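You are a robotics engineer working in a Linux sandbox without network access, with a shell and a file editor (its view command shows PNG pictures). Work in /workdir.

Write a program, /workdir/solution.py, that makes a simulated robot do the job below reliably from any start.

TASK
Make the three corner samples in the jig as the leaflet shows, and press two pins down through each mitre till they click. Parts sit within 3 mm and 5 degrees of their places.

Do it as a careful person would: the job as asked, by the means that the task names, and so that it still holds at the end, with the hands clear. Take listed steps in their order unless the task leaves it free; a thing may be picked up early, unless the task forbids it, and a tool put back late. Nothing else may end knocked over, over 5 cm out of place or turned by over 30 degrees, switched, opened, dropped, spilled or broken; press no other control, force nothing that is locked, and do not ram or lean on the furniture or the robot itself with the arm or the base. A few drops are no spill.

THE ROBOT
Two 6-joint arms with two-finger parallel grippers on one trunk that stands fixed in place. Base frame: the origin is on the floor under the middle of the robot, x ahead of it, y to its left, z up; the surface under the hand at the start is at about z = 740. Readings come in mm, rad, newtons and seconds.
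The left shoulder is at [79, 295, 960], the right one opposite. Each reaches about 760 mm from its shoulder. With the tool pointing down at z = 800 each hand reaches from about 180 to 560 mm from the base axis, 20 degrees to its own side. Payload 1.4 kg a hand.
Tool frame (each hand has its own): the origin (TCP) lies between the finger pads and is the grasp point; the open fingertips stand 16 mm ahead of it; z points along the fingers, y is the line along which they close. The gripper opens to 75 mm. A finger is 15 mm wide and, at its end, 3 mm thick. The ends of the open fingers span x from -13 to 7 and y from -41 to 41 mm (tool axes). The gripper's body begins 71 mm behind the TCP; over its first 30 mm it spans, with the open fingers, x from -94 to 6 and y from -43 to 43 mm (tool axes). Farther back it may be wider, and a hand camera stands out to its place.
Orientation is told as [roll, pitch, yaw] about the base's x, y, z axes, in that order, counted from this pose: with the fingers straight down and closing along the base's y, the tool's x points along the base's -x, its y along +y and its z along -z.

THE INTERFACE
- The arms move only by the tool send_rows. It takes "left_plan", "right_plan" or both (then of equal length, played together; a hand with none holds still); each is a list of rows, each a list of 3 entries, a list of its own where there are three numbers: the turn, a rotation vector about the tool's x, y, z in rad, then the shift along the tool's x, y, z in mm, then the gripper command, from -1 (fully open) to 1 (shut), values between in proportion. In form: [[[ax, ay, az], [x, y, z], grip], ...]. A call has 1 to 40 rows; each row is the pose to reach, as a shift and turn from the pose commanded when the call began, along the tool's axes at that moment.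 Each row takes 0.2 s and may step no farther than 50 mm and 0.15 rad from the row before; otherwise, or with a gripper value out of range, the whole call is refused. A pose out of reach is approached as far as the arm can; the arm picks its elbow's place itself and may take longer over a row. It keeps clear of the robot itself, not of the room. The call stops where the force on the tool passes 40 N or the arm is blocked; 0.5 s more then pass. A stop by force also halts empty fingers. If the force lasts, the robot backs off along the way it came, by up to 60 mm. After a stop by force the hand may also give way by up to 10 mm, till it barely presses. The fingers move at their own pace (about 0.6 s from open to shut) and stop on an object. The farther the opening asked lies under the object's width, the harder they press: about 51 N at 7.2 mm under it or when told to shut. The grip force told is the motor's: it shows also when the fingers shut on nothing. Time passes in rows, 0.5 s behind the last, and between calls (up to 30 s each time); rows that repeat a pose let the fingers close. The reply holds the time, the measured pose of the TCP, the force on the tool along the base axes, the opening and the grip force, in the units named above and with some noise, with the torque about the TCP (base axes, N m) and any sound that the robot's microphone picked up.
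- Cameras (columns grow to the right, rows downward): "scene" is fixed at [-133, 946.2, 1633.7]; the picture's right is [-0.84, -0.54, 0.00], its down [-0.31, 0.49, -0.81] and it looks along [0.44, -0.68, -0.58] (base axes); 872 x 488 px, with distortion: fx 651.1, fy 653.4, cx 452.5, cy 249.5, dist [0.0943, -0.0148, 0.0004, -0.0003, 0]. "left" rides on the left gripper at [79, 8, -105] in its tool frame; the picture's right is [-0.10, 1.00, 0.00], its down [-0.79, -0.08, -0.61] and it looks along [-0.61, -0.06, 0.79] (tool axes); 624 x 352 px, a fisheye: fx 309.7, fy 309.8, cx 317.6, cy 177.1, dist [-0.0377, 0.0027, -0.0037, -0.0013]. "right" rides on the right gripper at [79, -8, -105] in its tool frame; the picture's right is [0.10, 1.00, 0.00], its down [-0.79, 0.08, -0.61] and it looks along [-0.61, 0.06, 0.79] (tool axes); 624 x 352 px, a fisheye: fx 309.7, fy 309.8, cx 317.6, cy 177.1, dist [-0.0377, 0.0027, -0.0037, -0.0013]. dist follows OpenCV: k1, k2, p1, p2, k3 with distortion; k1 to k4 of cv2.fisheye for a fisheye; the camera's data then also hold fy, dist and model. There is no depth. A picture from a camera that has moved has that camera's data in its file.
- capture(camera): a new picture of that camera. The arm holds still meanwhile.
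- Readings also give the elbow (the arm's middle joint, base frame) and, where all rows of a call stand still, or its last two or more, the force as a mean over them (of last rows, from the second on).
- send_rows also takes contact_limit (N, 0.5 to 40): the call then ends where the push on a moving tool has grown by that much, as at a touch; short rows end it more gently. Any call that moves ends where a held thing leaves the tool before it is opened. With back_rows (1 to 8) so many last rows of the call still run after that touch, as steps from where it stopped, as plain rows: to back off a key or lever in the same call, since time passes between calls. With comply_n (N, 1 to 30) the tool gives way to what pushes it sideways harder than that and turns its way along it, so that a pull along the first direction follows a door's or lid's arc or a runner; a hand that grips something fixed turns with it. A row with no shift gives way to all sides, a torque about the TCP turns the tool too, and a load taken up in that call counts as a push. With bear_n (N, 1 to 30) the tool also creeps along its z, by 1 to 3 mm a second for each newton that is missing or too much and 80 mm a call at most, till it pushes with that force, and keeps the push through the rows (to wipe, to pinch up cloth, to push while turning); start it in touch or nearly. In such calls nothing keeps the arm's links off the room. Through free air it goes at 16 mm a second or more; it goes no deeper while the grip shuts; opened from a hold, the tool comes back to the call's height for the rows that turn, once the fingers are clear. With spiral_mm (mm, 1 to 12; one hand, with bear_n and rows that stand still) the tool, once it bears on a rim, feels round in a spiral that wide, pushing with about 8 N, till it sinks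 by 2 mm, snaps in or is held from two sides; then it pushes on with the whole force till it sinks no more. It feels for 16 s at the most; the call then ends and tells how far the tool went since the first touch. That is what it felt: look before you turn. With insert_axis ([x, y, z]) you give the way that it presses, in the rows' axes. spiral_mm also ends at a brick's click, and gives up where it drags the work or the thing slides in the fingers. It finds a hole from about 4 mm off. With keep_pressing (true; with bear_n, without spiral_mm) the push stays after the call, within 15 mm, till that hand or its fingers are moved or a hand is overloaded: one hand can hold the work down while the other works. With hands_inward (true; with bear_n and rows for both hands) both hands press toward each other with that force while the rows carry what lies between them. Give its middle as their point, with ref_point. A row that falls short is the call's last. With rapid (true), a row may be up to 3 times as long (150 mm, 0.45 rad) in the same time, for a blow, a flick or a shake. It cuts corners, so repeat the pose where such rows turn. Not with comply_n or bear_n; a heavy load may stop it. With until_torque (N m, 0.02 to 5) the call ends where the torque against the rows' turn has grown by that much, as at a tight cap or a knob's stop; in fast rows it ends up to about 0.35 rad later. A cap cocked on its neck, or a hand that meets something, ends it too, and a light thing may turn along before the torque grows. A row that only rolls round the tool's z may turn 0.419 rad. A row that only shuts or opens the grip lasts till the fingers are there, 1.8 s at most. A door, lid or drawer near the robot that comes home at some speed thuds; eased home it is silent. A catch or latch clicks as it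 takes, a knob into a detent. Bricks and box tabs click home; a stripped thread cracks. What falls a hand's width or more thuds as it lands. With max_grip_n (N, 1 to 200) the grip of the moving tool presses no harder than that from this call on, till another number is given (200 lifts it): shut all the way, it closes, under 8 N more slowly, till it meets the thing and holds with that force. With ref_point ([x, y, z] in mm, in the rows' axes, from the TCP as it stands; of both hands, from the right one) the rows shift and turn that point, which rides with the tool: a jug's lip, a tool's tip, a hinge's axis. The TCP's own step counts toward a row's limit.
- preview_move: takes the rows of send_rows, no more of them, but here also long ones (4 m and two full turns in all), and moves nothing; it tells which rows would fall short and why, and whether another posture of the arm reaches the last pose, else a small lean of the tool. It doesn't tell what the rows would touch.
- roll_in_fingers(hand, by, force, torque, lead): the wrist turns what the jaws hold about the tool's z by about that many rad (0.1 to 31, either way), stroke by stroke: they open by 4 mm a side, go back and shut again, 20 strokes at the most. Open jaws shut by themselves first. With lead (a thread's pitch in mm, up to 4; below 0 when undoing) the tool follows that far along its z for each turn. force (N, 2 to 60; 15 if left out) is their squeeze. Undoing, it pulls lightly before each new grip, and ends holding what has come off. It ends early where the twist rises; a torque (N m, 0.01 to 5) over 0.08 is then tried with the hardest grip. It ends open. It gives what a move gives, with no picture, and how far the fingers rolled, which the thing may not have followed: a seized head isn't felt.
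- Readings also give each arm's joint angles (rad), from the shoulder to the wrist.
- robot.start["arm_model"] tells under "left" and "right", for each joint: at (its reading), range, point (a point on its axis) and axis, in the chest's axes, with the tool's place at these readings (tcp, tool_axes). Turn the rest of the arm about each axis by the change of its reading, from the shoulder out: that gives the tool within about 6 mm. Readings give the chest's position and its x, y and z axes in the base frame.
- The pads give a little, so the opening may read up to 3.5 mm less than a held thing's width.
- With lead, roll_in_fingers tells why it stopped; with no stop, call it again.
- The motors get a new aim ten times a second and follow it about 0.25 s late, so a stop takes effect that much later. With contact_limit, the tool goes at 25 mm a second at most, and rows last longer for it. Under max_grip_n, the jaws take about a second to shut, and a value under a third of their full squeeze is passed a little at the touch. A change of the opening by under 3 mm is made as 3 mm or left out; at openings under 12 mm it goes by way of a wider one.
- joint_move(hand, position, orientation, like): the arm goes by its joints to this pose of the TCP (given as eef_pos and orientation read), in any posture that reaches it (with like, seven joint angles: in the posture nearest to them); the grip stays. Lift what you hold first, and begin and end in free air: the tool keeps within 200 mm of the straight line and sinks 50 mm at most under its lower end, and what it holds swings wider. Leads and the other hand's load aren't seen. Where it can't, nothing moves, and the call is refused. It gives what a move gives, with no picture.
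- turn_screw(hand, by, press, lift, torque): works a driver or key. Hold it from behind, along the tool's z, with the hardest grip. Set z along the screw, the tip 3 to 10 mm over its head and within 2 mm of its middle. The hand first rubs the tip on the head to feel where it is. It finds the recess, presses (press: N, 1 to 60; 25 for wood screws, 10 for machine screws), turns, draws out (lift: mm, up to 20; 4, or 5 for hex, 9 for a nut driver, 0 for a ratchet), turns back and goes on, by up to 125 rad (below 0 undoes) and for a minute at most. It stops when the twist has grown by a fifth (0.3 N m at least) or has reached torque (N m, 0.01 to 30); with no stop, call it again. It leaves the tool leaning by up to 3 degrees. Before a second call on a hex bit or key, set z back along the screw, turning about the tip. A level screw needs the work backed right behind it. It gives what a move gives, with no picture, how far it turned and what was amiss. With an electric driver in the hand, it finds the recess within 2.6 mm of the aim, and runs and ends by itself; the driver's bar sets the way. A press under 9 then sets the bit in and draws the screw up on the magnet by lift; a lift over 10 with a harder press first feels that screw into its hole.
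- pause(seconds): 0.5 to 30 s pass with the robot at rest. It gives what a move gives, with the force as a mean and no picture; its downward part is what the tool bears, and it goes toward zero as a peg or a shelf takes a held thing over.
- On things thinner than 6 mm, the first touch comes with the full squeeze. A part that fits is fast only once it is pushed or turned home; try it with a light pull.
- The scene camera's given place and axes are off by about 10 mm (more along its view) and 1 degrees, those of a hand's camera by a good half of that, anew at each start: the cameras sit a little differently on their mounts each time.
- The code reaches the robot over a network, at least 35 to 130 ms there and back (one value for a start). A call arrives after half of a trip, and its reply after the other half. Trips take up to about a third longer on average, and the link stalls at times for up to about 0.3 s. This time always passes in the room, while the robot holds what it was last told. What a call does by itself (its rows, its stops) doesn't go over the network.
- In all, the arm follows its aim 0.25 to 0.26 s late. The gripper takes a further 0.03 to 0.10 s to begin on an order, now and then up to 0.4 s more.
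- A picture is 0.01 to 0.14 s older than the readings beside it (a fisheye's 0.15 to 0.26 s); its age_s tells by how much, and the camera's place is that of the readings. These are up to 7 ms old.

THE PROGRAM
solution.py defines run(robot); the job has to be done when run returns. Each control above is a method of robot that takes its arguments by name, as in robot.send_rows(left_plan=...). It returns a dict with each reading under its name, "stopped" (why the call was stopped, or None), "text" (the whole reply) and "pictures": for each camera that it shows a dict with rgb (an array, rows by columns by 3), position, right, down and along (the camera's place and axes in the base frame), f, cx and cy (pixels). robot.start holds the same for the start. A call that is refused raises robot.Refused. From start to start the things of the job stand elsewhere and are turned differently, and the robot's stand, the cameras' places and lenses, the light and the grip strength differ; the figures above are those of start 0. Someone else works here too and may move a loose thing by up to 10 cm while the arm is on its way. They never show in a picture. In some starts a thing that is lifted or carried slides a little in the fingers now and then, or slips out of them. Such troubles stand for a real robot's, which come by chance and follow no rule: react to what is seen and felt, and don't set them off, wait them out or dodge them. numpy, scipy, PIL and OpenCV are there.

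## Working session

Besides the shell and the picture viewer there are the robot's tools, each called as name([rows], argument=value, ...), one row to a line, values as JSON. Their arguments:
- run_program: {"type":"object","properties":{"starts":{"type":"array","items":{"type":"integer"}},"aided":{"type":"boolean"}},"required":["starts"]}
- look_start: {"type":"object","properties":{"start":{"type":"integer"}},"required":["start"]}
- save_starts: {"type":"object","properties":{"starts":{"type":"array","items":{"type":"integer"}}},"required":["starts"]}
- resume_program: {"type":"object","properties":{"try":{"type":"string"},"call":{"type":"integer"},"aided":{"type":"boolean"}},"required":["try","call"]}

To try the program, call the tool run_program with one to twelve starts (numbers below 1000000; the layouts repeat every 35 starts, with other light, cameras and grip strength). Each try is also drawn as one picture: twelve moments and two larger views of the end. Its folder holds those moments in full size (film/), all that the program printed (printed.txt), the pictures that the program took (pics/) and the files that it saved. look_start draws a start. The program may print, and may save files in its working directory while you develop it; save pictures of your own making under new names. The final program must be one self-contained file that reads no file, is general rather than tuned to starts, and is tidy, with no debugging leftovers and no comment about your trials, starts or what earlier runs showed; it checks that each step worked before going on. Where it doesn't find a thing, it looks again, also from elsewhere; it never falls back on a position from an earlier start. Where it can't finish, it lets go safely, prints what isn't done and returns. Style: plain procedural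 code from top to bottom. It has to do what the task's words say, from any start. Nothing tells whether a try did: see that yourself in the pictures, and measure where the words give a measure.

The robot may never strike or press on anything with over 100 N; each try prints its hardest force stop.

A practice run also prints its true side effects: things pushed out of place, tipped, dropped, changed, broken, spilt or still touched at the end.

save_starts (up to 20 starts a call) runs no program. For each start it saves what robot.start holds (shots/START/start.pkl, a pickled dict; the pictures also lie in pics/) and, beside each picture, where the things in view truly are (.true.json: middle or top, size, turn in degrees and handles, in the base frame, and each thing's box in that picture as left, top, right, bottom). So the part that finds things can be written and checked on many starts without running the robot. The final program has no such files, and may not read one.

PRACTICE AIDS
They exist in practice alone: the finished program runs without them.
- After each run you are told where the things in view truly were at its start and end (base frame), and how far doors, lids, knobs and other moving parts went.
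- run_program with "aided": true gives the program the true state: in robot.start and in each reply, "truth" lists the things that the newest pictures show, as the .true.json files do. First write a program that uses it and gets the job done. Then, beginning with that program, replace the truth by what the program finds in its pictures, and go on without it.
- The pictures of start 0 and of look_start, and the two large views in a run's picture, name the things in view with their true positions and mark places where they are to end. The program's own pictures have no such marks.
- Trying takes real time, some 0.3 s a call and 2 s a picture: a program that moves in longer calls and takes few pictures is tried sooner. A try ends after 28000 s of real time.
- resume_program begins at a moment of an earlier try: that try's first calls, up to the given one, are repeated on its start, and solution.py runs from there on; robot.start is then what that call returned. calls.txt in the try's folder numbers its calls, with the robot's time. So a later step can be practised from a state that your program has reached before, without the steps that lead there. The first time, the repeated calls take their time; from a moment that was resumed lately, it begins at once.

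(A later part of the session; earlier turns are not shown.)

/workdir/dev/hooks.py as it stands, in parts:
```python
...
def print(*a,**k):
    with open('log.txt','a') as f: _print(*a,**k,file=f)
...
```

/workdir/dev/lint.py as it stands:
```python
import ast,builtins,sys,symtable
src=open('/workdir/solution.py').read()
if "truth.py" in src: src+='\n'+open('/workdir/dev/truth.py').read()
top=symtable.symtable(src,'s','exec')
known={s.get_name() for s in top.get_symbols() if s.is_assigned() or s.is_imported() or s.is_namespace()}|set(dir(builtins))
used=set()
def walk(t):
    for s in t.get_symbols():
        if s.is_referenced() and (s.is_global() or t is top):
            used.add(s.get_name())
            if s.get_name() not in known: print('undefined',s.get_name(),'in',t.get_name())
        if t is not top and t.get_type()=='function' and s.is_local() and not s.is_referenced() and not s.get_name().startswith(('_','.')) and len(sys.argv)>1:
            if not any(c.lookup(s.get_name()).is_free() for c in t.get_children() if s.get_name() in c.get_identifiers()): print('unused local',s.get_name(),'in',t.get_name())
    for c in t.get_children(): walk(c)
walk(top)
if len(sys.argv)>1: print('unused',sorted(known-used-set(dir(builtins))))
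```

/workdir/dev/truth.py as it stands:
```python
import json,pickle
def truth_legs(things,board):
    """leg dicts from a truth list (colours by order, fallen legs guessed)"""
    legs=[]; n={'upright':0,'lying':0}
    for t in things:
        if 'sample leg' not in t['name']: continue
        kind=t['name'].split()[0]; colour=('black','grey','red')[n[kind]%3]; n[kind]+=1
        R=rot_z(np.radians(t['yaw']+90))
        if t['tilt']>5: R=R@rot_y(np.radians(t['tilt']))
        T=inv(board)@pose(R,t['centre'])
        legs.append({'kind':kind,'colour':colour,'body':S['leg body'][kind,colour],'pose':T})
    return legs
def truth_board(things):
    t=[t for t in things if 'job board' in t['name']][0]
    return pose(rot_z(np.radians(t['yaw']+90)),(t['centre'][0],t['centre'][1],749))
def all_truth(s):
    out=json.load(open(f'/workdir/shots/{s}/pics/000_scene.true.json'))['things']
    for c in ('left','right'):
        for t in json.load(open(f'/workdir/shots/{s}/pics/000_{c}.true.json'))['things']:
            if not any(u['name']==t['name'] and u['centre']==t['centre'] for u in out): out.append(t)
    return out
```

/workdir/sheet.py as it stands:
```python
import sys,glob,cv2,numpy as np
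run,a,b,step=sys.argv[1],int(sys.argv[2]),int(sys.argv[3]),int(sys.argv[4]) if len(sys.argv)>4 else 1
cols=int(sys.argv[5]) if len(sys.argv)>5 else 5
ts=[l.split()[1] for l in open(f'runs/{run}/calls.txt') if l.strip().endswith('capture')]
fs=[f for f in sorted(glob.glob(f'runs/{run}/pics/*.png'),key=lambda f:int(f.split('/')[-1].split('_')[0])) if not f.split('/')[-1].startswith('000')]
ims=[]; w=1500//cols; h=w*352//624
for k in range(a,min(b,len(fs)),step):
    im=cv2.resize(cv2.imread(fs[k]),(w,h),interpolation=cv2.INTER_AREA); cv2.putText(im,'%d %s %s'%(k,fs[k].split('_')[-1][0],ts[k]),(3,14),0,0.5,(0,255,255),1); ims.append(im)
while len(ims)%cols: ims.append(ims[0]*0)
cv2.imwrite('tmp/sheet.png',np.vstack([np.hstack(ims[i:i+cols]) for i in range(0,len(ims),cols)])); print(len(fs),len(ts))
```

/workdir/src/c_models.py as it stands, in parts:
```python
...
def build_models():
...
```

```bash
cd /workdir; cmp solution.py tidy_059.py && echo same; cmp solution.py runs/059_start3060/solution.py && echo ran; cat t160.py; echo ------; cat t161.py
```

```text
same
ran
exec(open('/workdir/dev/off.py').read())
from PIL import Image
END={3001:((493,145),(495,-105)),3002:((490,93),(490,-157)),3003:((439,143),(440,-107)),3004:((554,194),(560,-56)),3005:((490,-7),(490,-257)),3006:((562,43),(566,-207)),
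3007:((440,143),(440,-108)),3008:((540,93),(540,-157)),3009:((558,93),(560,-157)),3010:((541,193),(541,-57)),3011:((541,43),(541,-207)),3012:((490,43),(490,-207))}
build_models(); S.update(jig=EYE,pins=[],leaflet=shift((215,0,0)),failed=[])
S['legs']=[{'kind':k,'colour':c,'body':S['leg body'][k,c],'pose':None} for k in LEG_AXES for c in LEG_COLOURS]
for l in S['legs']: l['pose']=seat(l)
def mount(hand):
    s=SIDE[hand]; A=np.array([[-0.10*s,1,0],[-0.79,-0.08*s,-0.61],[-0.61,-0.06*s,0.79]]).T; u,_,v=np.linalg.svd(A); return pose(u@v,(79,8*s,-105))
rows=[]
for st in sorted(END)[int(sys.argv[1])*6:][:6]:
    a,b=np.array(END[st],float); d=a-b; R=rot_z(np.arctan2(-d[0],d[1])); B=pose(R,np.r_[(a+b)/2,749]-R@(JIG_X,0,0))
    fs=sorted(glob.glob(f'runs/056_start{st}/pics/*.json'),key=lambda f:-int(f.split('/')[-1].split('_')[0])); got={}
    for f in fs[:170]:
        hand=f.split('_')[-1][:-5]
        if hand=='scene' or len(got)==3: continue
        j=json.load(open(f)); j['rgb']=np.array(Image.open(f[:-4]+'png').convert('RGB')); p=prepared(j); cam=inv(B)@p['told']; own=seen_from(mount(hand),hand_items(EYE,12))
        def ok(cam,c,wide):
            P=apply(inv(cam),grid([JIG_X-wide,JIG_X+wide],STATION_Y[c]+np.array([34-wide,43+wide]),[SAMPLE_TOP]))
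            return in_frame(p,project(p,P)).all() and norm(P).max()<260 and (cam[2,3]>SAMPLE_TOP+70) and (c=='black' or cast(own,unit(P))[1].max()<0)
        cs=[c for c in LEG_COLOURS if c not in got and ok(cam,c,6)]
        if not cs: continue
        start=align_roughly(p,cam,own,0.15)
        fit=refine(start,lambda T:[(p,seen_from(T,world_items())+own,(0,1))],firmness(15,15,15,0.05,0.05,0.05),(20,10,6,3))
        if fit['score']<0.3: continue
        for c in cs:
            if ok(fit['pose'],c,5):
                g=grid(np.arange(16,-16,-0.2),np.arange(22,-26,-0.2),[0])+(JIG_X,STATION_Y[c]+38.5,SAMPLE_TOP+0.5)
                im=sample(p['rgb'].astype(np.float32),project(p,apply(inv(fit['pose']),g))).reshape(160,240,3)
                im=(255*(im/255)**0.6).astype(np.uint8).copy()
                for y in HOLES_Y: u=int((22-(y-38.5))*5); cv2.line(im,(u,150),(u,159),(0,255,0),1)
                cv2.putText(im,f"{st} {c} {f.split('/')[-1][:-5]}",(2,12),0,0.4,(255,255,0),1); got[c]=im
    rows.append(np.hstack([got.get(c,np.zeros((160,240,3),np.uint8)) for c in LEG_COLOURS]))
Image.fromarray(np.vstack(rows)).save(f'tmp/tops{sys.argv[1]}.png')
------
import cv2,numpy as np,glob
L=[f'runs/056_start3006/pics/{n}_right.png' for n in (1246,1250,1253)]
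for s in range(3001,3013): L.append(sorted(glob.glob(f'runs/056_start{s}/pics/*.png'),key=lambda f:int(f.split('/')[-1].split('_')[0]))[-1])
ims=[]
for f in L:
    im=cv2.resize(cv2.imread(f)[125:200,270:370],(280,210),interpolation=cv2.INTER_CUBIC); im=(255*(im/255.)**0.6).astype(np.uint8); cv2.putText(im,f[14:18]+' '+f.split('/')[-1][:-4],(3,16),0,0.5,(0,255,255),1); ims.append(im)
cv2.imwrite('tmp/sheet.png',np.vstack([np.hstack(ims[i:i+5]) for i in range(0,15,5)]))
```

```bash
cd /workdir; python - <<'E'
import re
s=open('t160.py').read()
a=s.index('END='); b=s.index('build_models()')
s=s[:a]+'''END={3060:((440,93),(440,-157)),3061:((563,194),(565,-56)),3062:((490,93),(490,-157)),3063:((564,145),(571,-105)),3064:((440,43),(440,-207)),
3065:((564,93),(565,-157)),3066:((539,-7),(540,-258)),3067:((540,43),(540,-207)),3068:((439,-7),(439,-257)),3069:((490,93),(490,-157))}
'''+s[b:].replace('056_','059_').replace('*6:][:6]','*5:][:5]')
open('t168.py','w').write(s)
E
(timeout 400 python t168.py 0 & timeout 400 python t168.py 1; wait)
python - <<'E'
import cv2,numpy as np,glob
a,b=cv2.imread('tmp/tops0.png'),cv2.imread('tmp/tops1.png')
cv2.imwrite('tmp/tops.png',np.hstack([a,np.full((a.shape[0],12,3),255,np.uint8),b]))
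ims=[]
for s in range(3060,3070):
    f=sorted(glob.glob(f'runs/059_start{s}/pics/*.png'),key=lambda f:int(f.split('/')[-1].split('_')[0]))[-1]
    im=cv2.resize(cv2.imread(f)[125:200,270:370],(300,225),interpolation=cv2.INTER_CUBIC); im=(255*(im/255.)**0.6).astype(np.uint8); cv2.putText(im,f[14:18]+' '+f.split('/')[-1][:-4],(3,16),0,0.5,(0,255,255),1); ims.append(im)
cv2.imwrite('tmp/sheet.png',np.vstack([np.hstack(ims[i:i+5]) for i in range(0,10,5)]))
E
ls -l tmp/tops*.png
```

```text
-rw-r--r-- 1 agent agent 1059230 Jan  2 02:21 tmp/tops.png
-rw-r--r-- 1 agent agent  425766 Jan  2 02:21 tmp/tops0.png
-rw-r--r-- 1 agent agent  451055 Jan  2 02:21 tmp/tops1.png
```

View /workdir/tmp/tops.png

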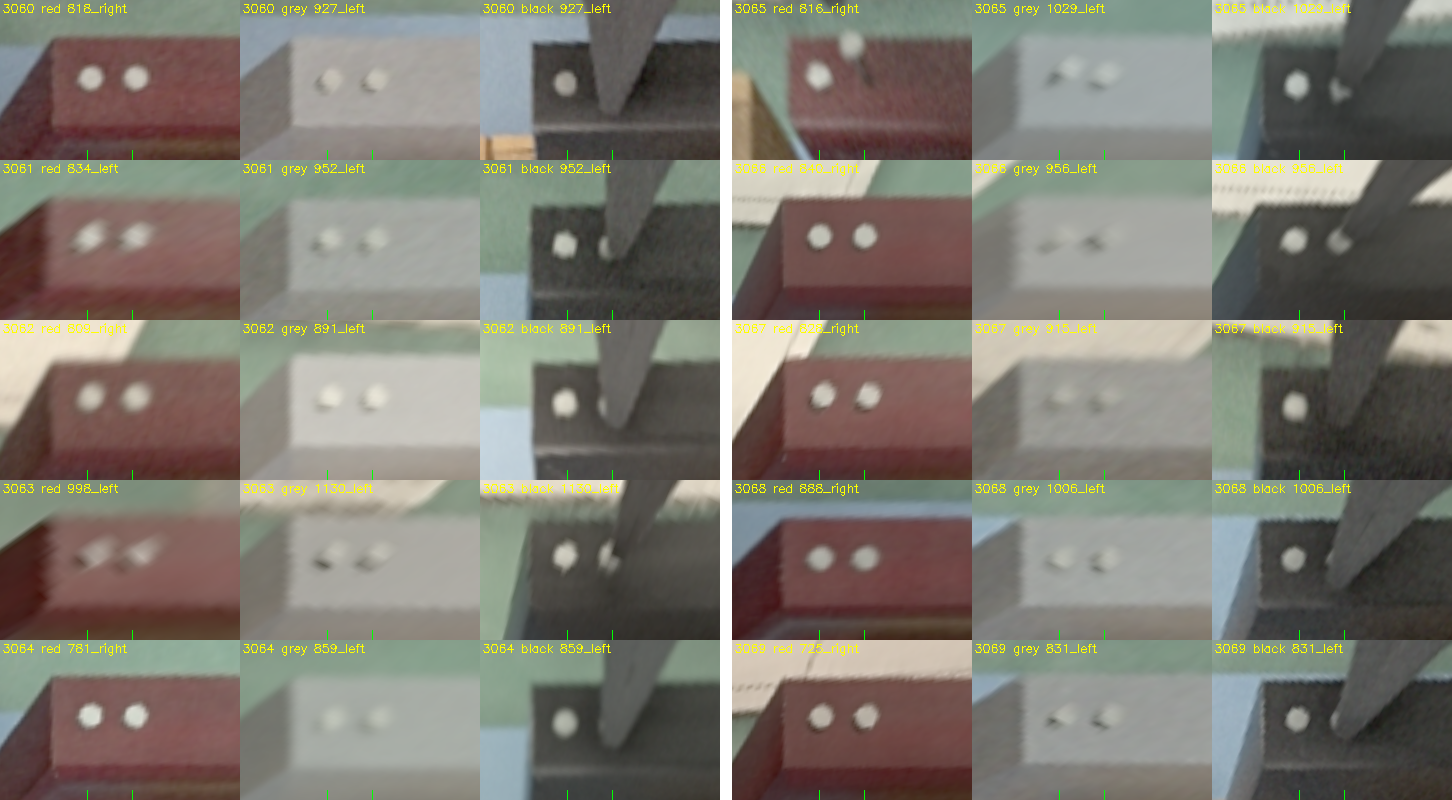

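View /workdir/tmp/sheet.png

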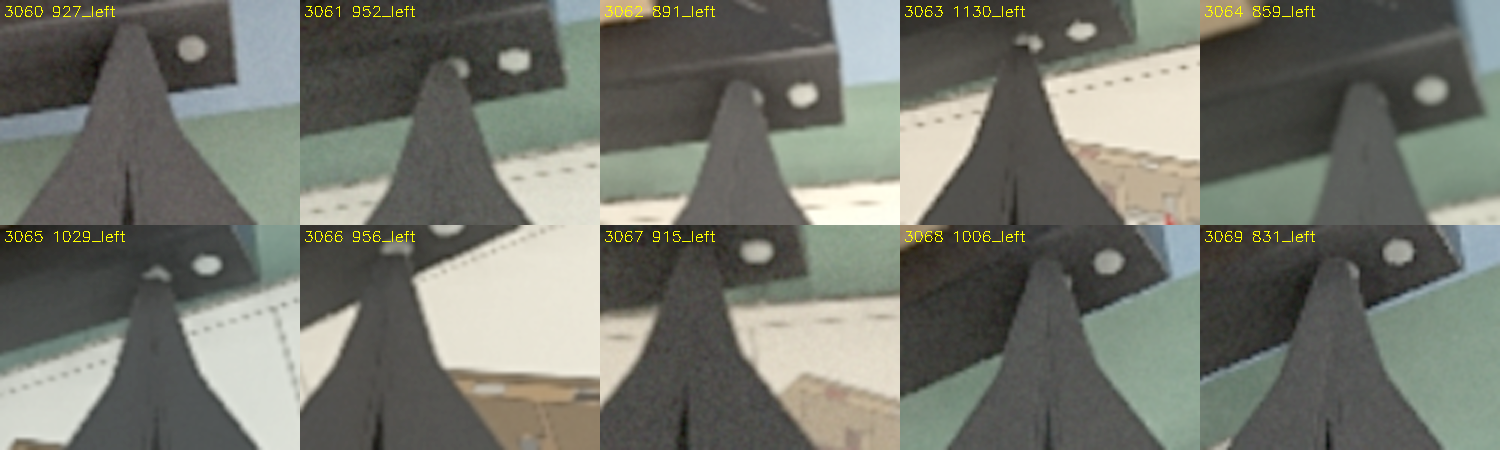

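```bash
cd /workdir; python - <<'E'
import cv2,numpy as np,glob,os
fs=sorted(glob.glob('runs/059_start3065/pics/*.png'),key=lambda f:int(f.split('/')[-1].split('_')[0]))
n=lambda f:int(os.path.basename(f).split('_')[0])
late=[f for f in fs if n(f)>=816]
print([os.path.basename(f)[:-4] for f in late])
red=[f for f in late if 'right' in f][:10]
ims=[]
for f in red:
    im=cv2.resize(cv2.imread(f)[105:205,250:390],(308,220),interpolation=cv2.INTER_CUBIC); im=(255*(im/255.)**0.6).astype(np.uint8); cv2.putText(im,os.path.basename(f)[:-4],(3,16),0,0.5,(0,255,255),1); ims.append(im)
rest=[f for f in late if f not in red]
for f in rest[::max(1,len(rest)//20)][:20]:
    im=cv2.resize(cv2.imread(f)[105:205,250:390],(308,220),interpolation=cv2.INTER_CUBIC); im=(255*(im/255.)**0.6).astype(np.uint8); cv2.putText(im,os.path.basename(f)[:-4],(3,16),0,0.5,(0,255,255),1); ims.append(im)
while len(ims)%6: ims.append(ims[0]*0)
cv2.imwrite('tmp/z.png',np.vstack([np.hstack(ims[i:i+6]) for i in range(0,len(ims),6)]))
E
for s in 3060 3061 3062 3063 3064 3065 3066 3067 3068 3069; do echo $s $(grep -c capture runs/059_start$s/calls.txt); done
python sheet.py 059_start3063 12 300 4 10; cp tmp/sheet.png tmp/s3063.png
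```

```text
['816_right', '818_right', '820_right', '822_right', '824_right', '833_right', '838_right', '839_right', '844_right', '847_right', '851_right', '855_right', '857_right', '859_right', '860_right', '862_right', '864_right', '866_right', '868_right', '870_right', '872_right', '876_right', '878_right', '880_right', '882_right', '891_right', '898_right', '903_right', '910_right', '913_right', '915_right', '917_right', '919_right', '921_right', '931_left', '940_left', '947_left', '952_left', '955_left', '962_left', '969_left', '975_left', '982_left', '984_left', '985_left', '987_left', '989_left', '991_left', '993_left', '995_left', '1001_left', '1003_left', '1005_left', '1007_left', '1016_left', '1021_left', '1023_left', '1025_left', '1027_left', '1029_left']
3060 247
3061 238
3062 239
3063 291
3064 227
3065 263
3066 253
3067 241
3068 271
3069 216
291 291
```

View /workdir/tmp/z.png

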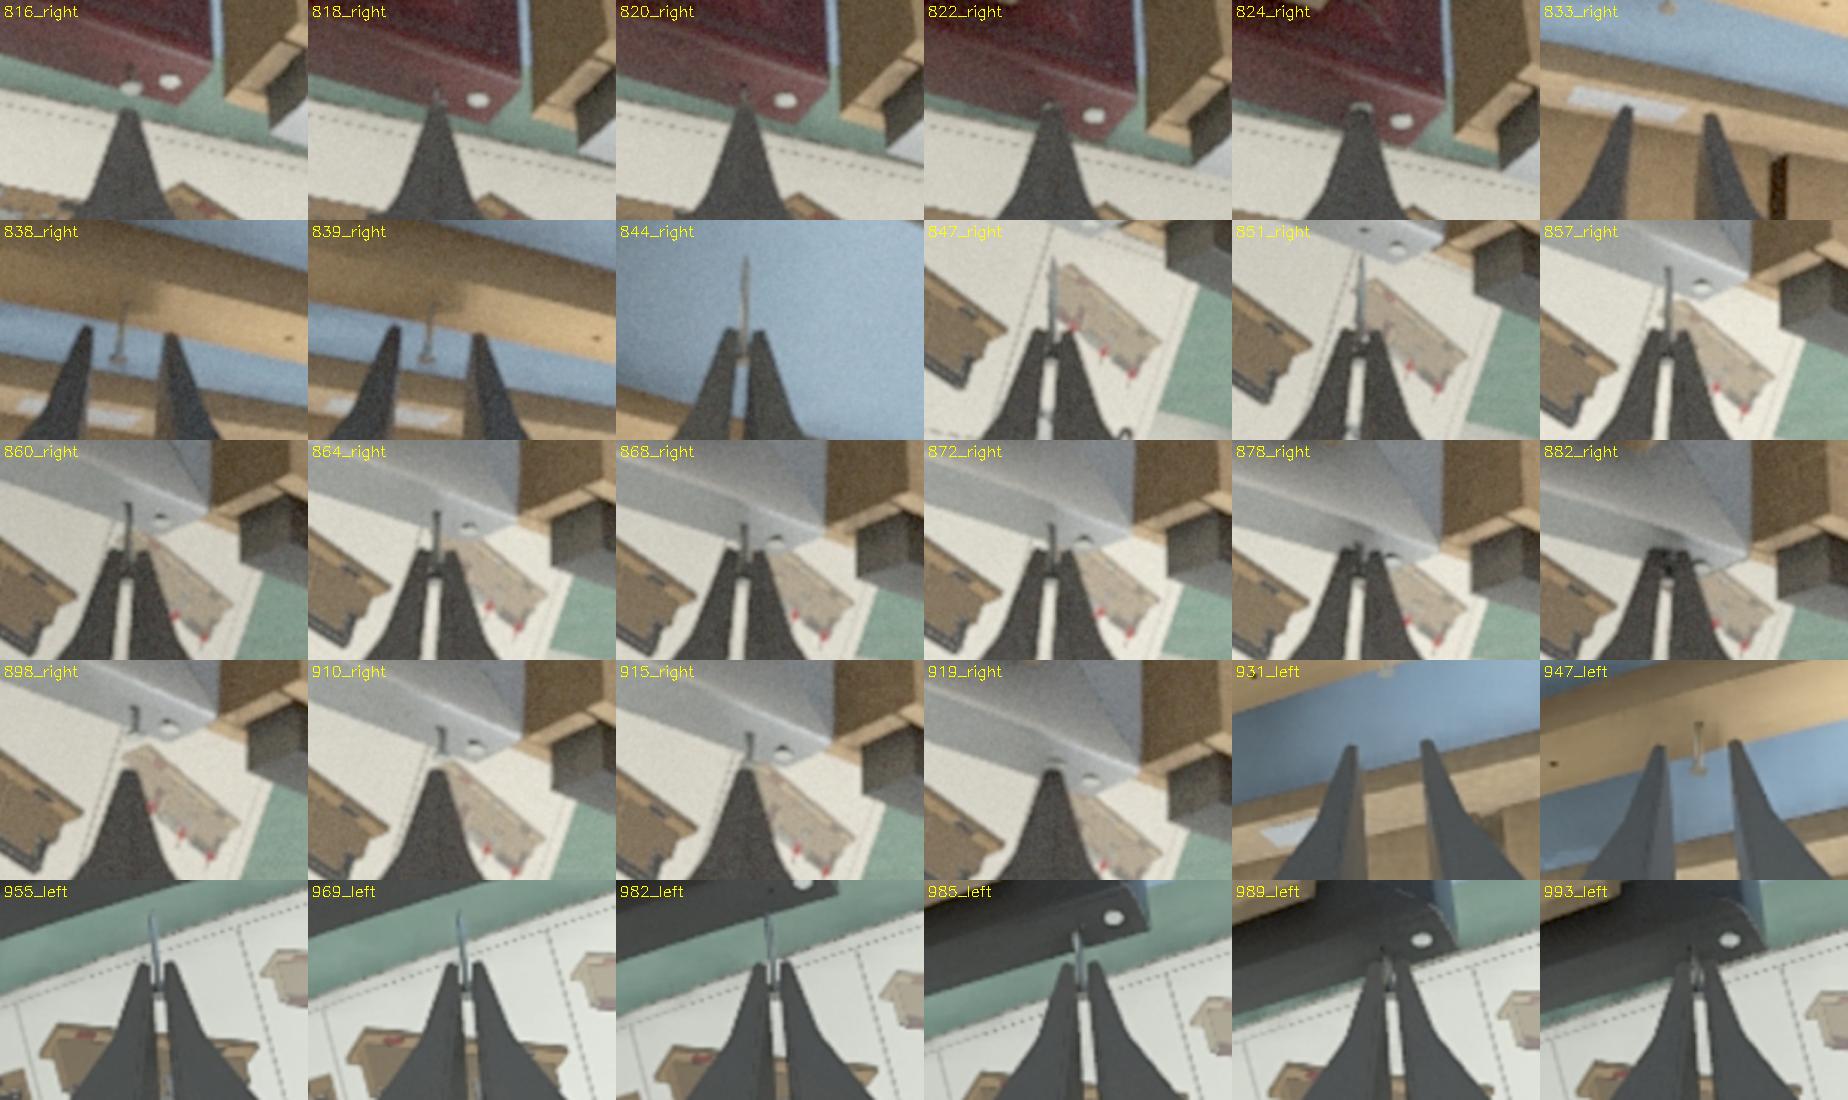

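View /workdir/tmp/s3063.png

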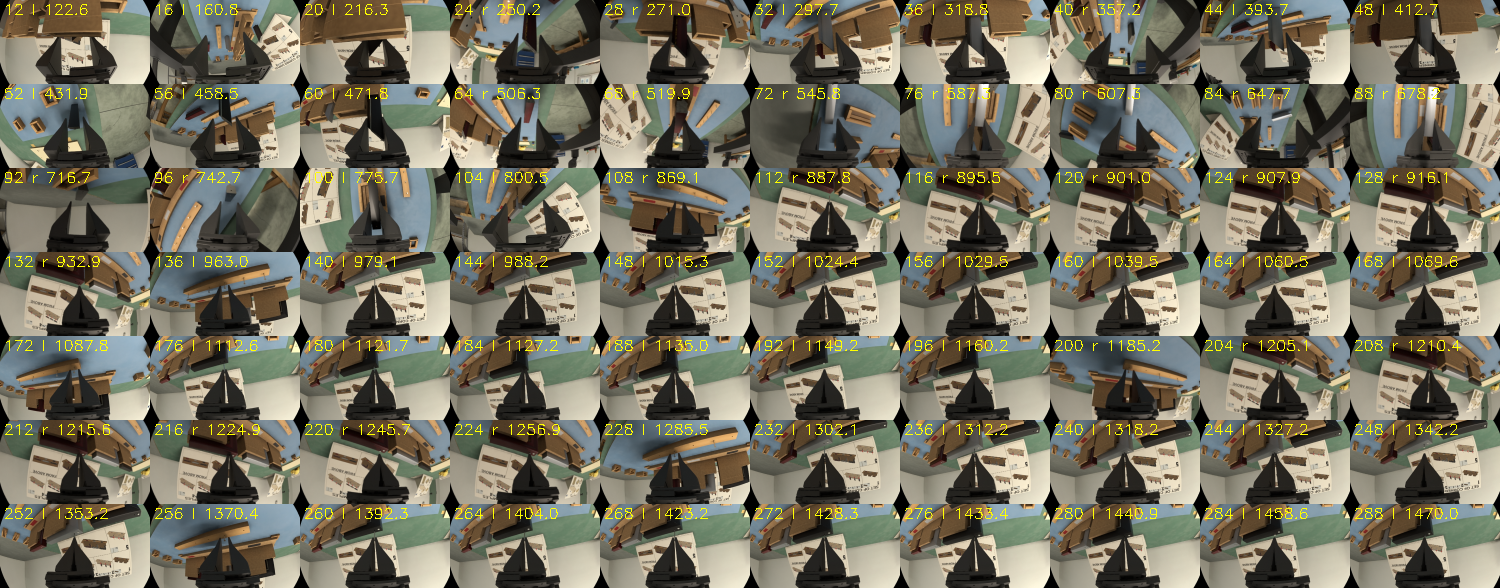

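View /workdir/runs/059_start3065/film.png

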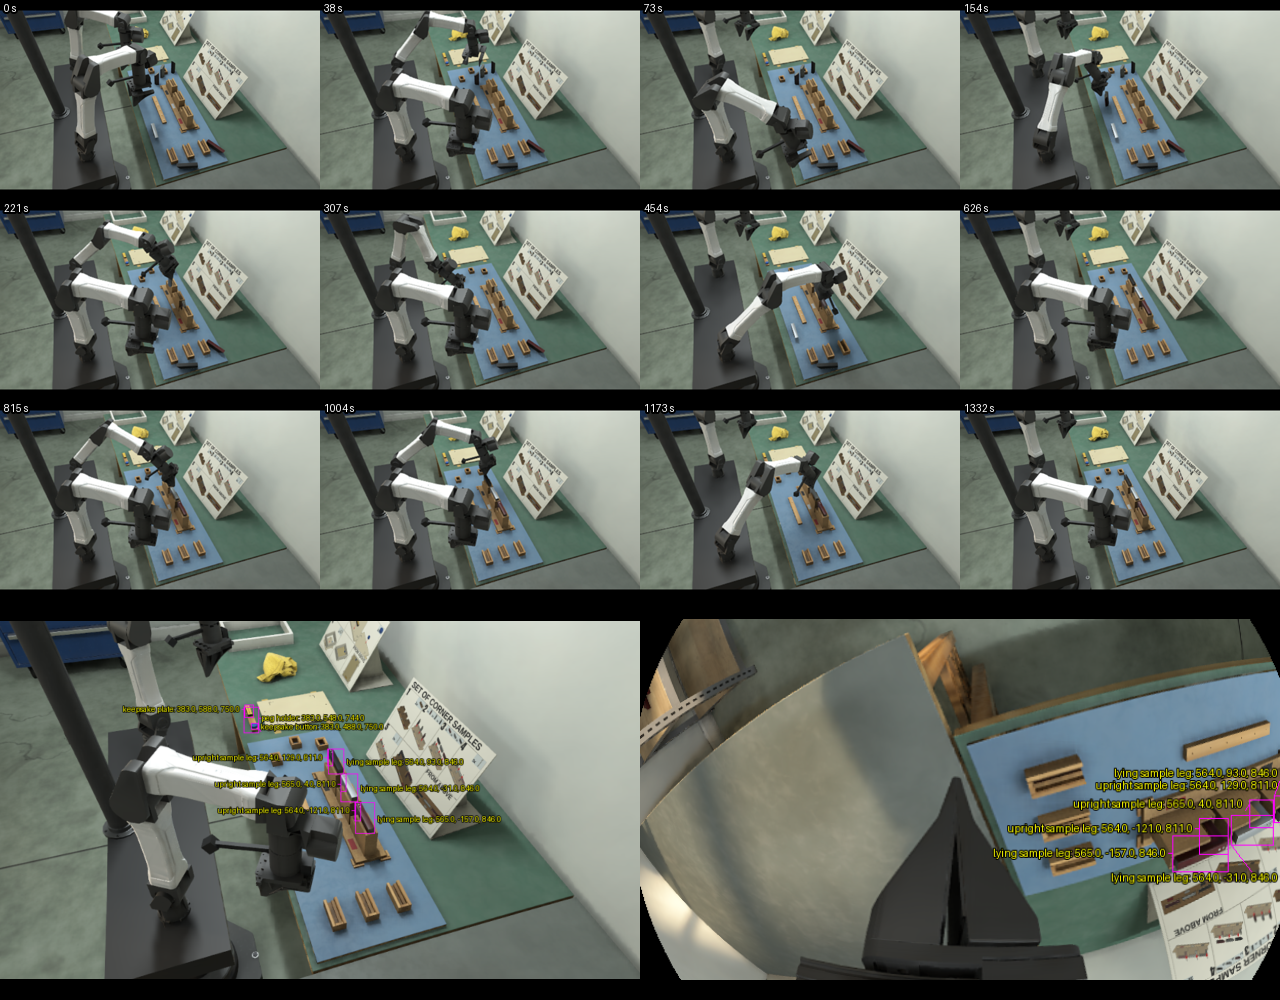

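```bash
cd /workdir; grep -n -i -E "note\(|DEV|truth|open\(|pickle|imread|imwrite|trial|debug|todo|start [0-9]|earlier run" solution.py; echo "--- imports/prints"; grep -n -E "^(import|from) |print\(" solution.py; python dev/lint.py; cmp solution.py runs/059_start3069/solution.py && echo "identical to the version that ran"
```

```text
--- imports/prints
4:from the robot and y to the robot's left. Every picture of a hand's camera is matched against a solid model of the
7:import cv2
8:import numpy as np
9:from scipy.ndimage import correlate, gaussian_filter, map_coordinates, median_filter
10:from scipy.optimize import least_squares
11:from scipy.spatial import ConvexHull
12:from scipy.spatial.transform import Rotation
2704:        print(f'The job was broken off: {error!r}')
2711:    print('Not done: ' + '; '.join(undone) + '.' if undone else 'All three samples are made and pinned.')
identical to the version that ran
```

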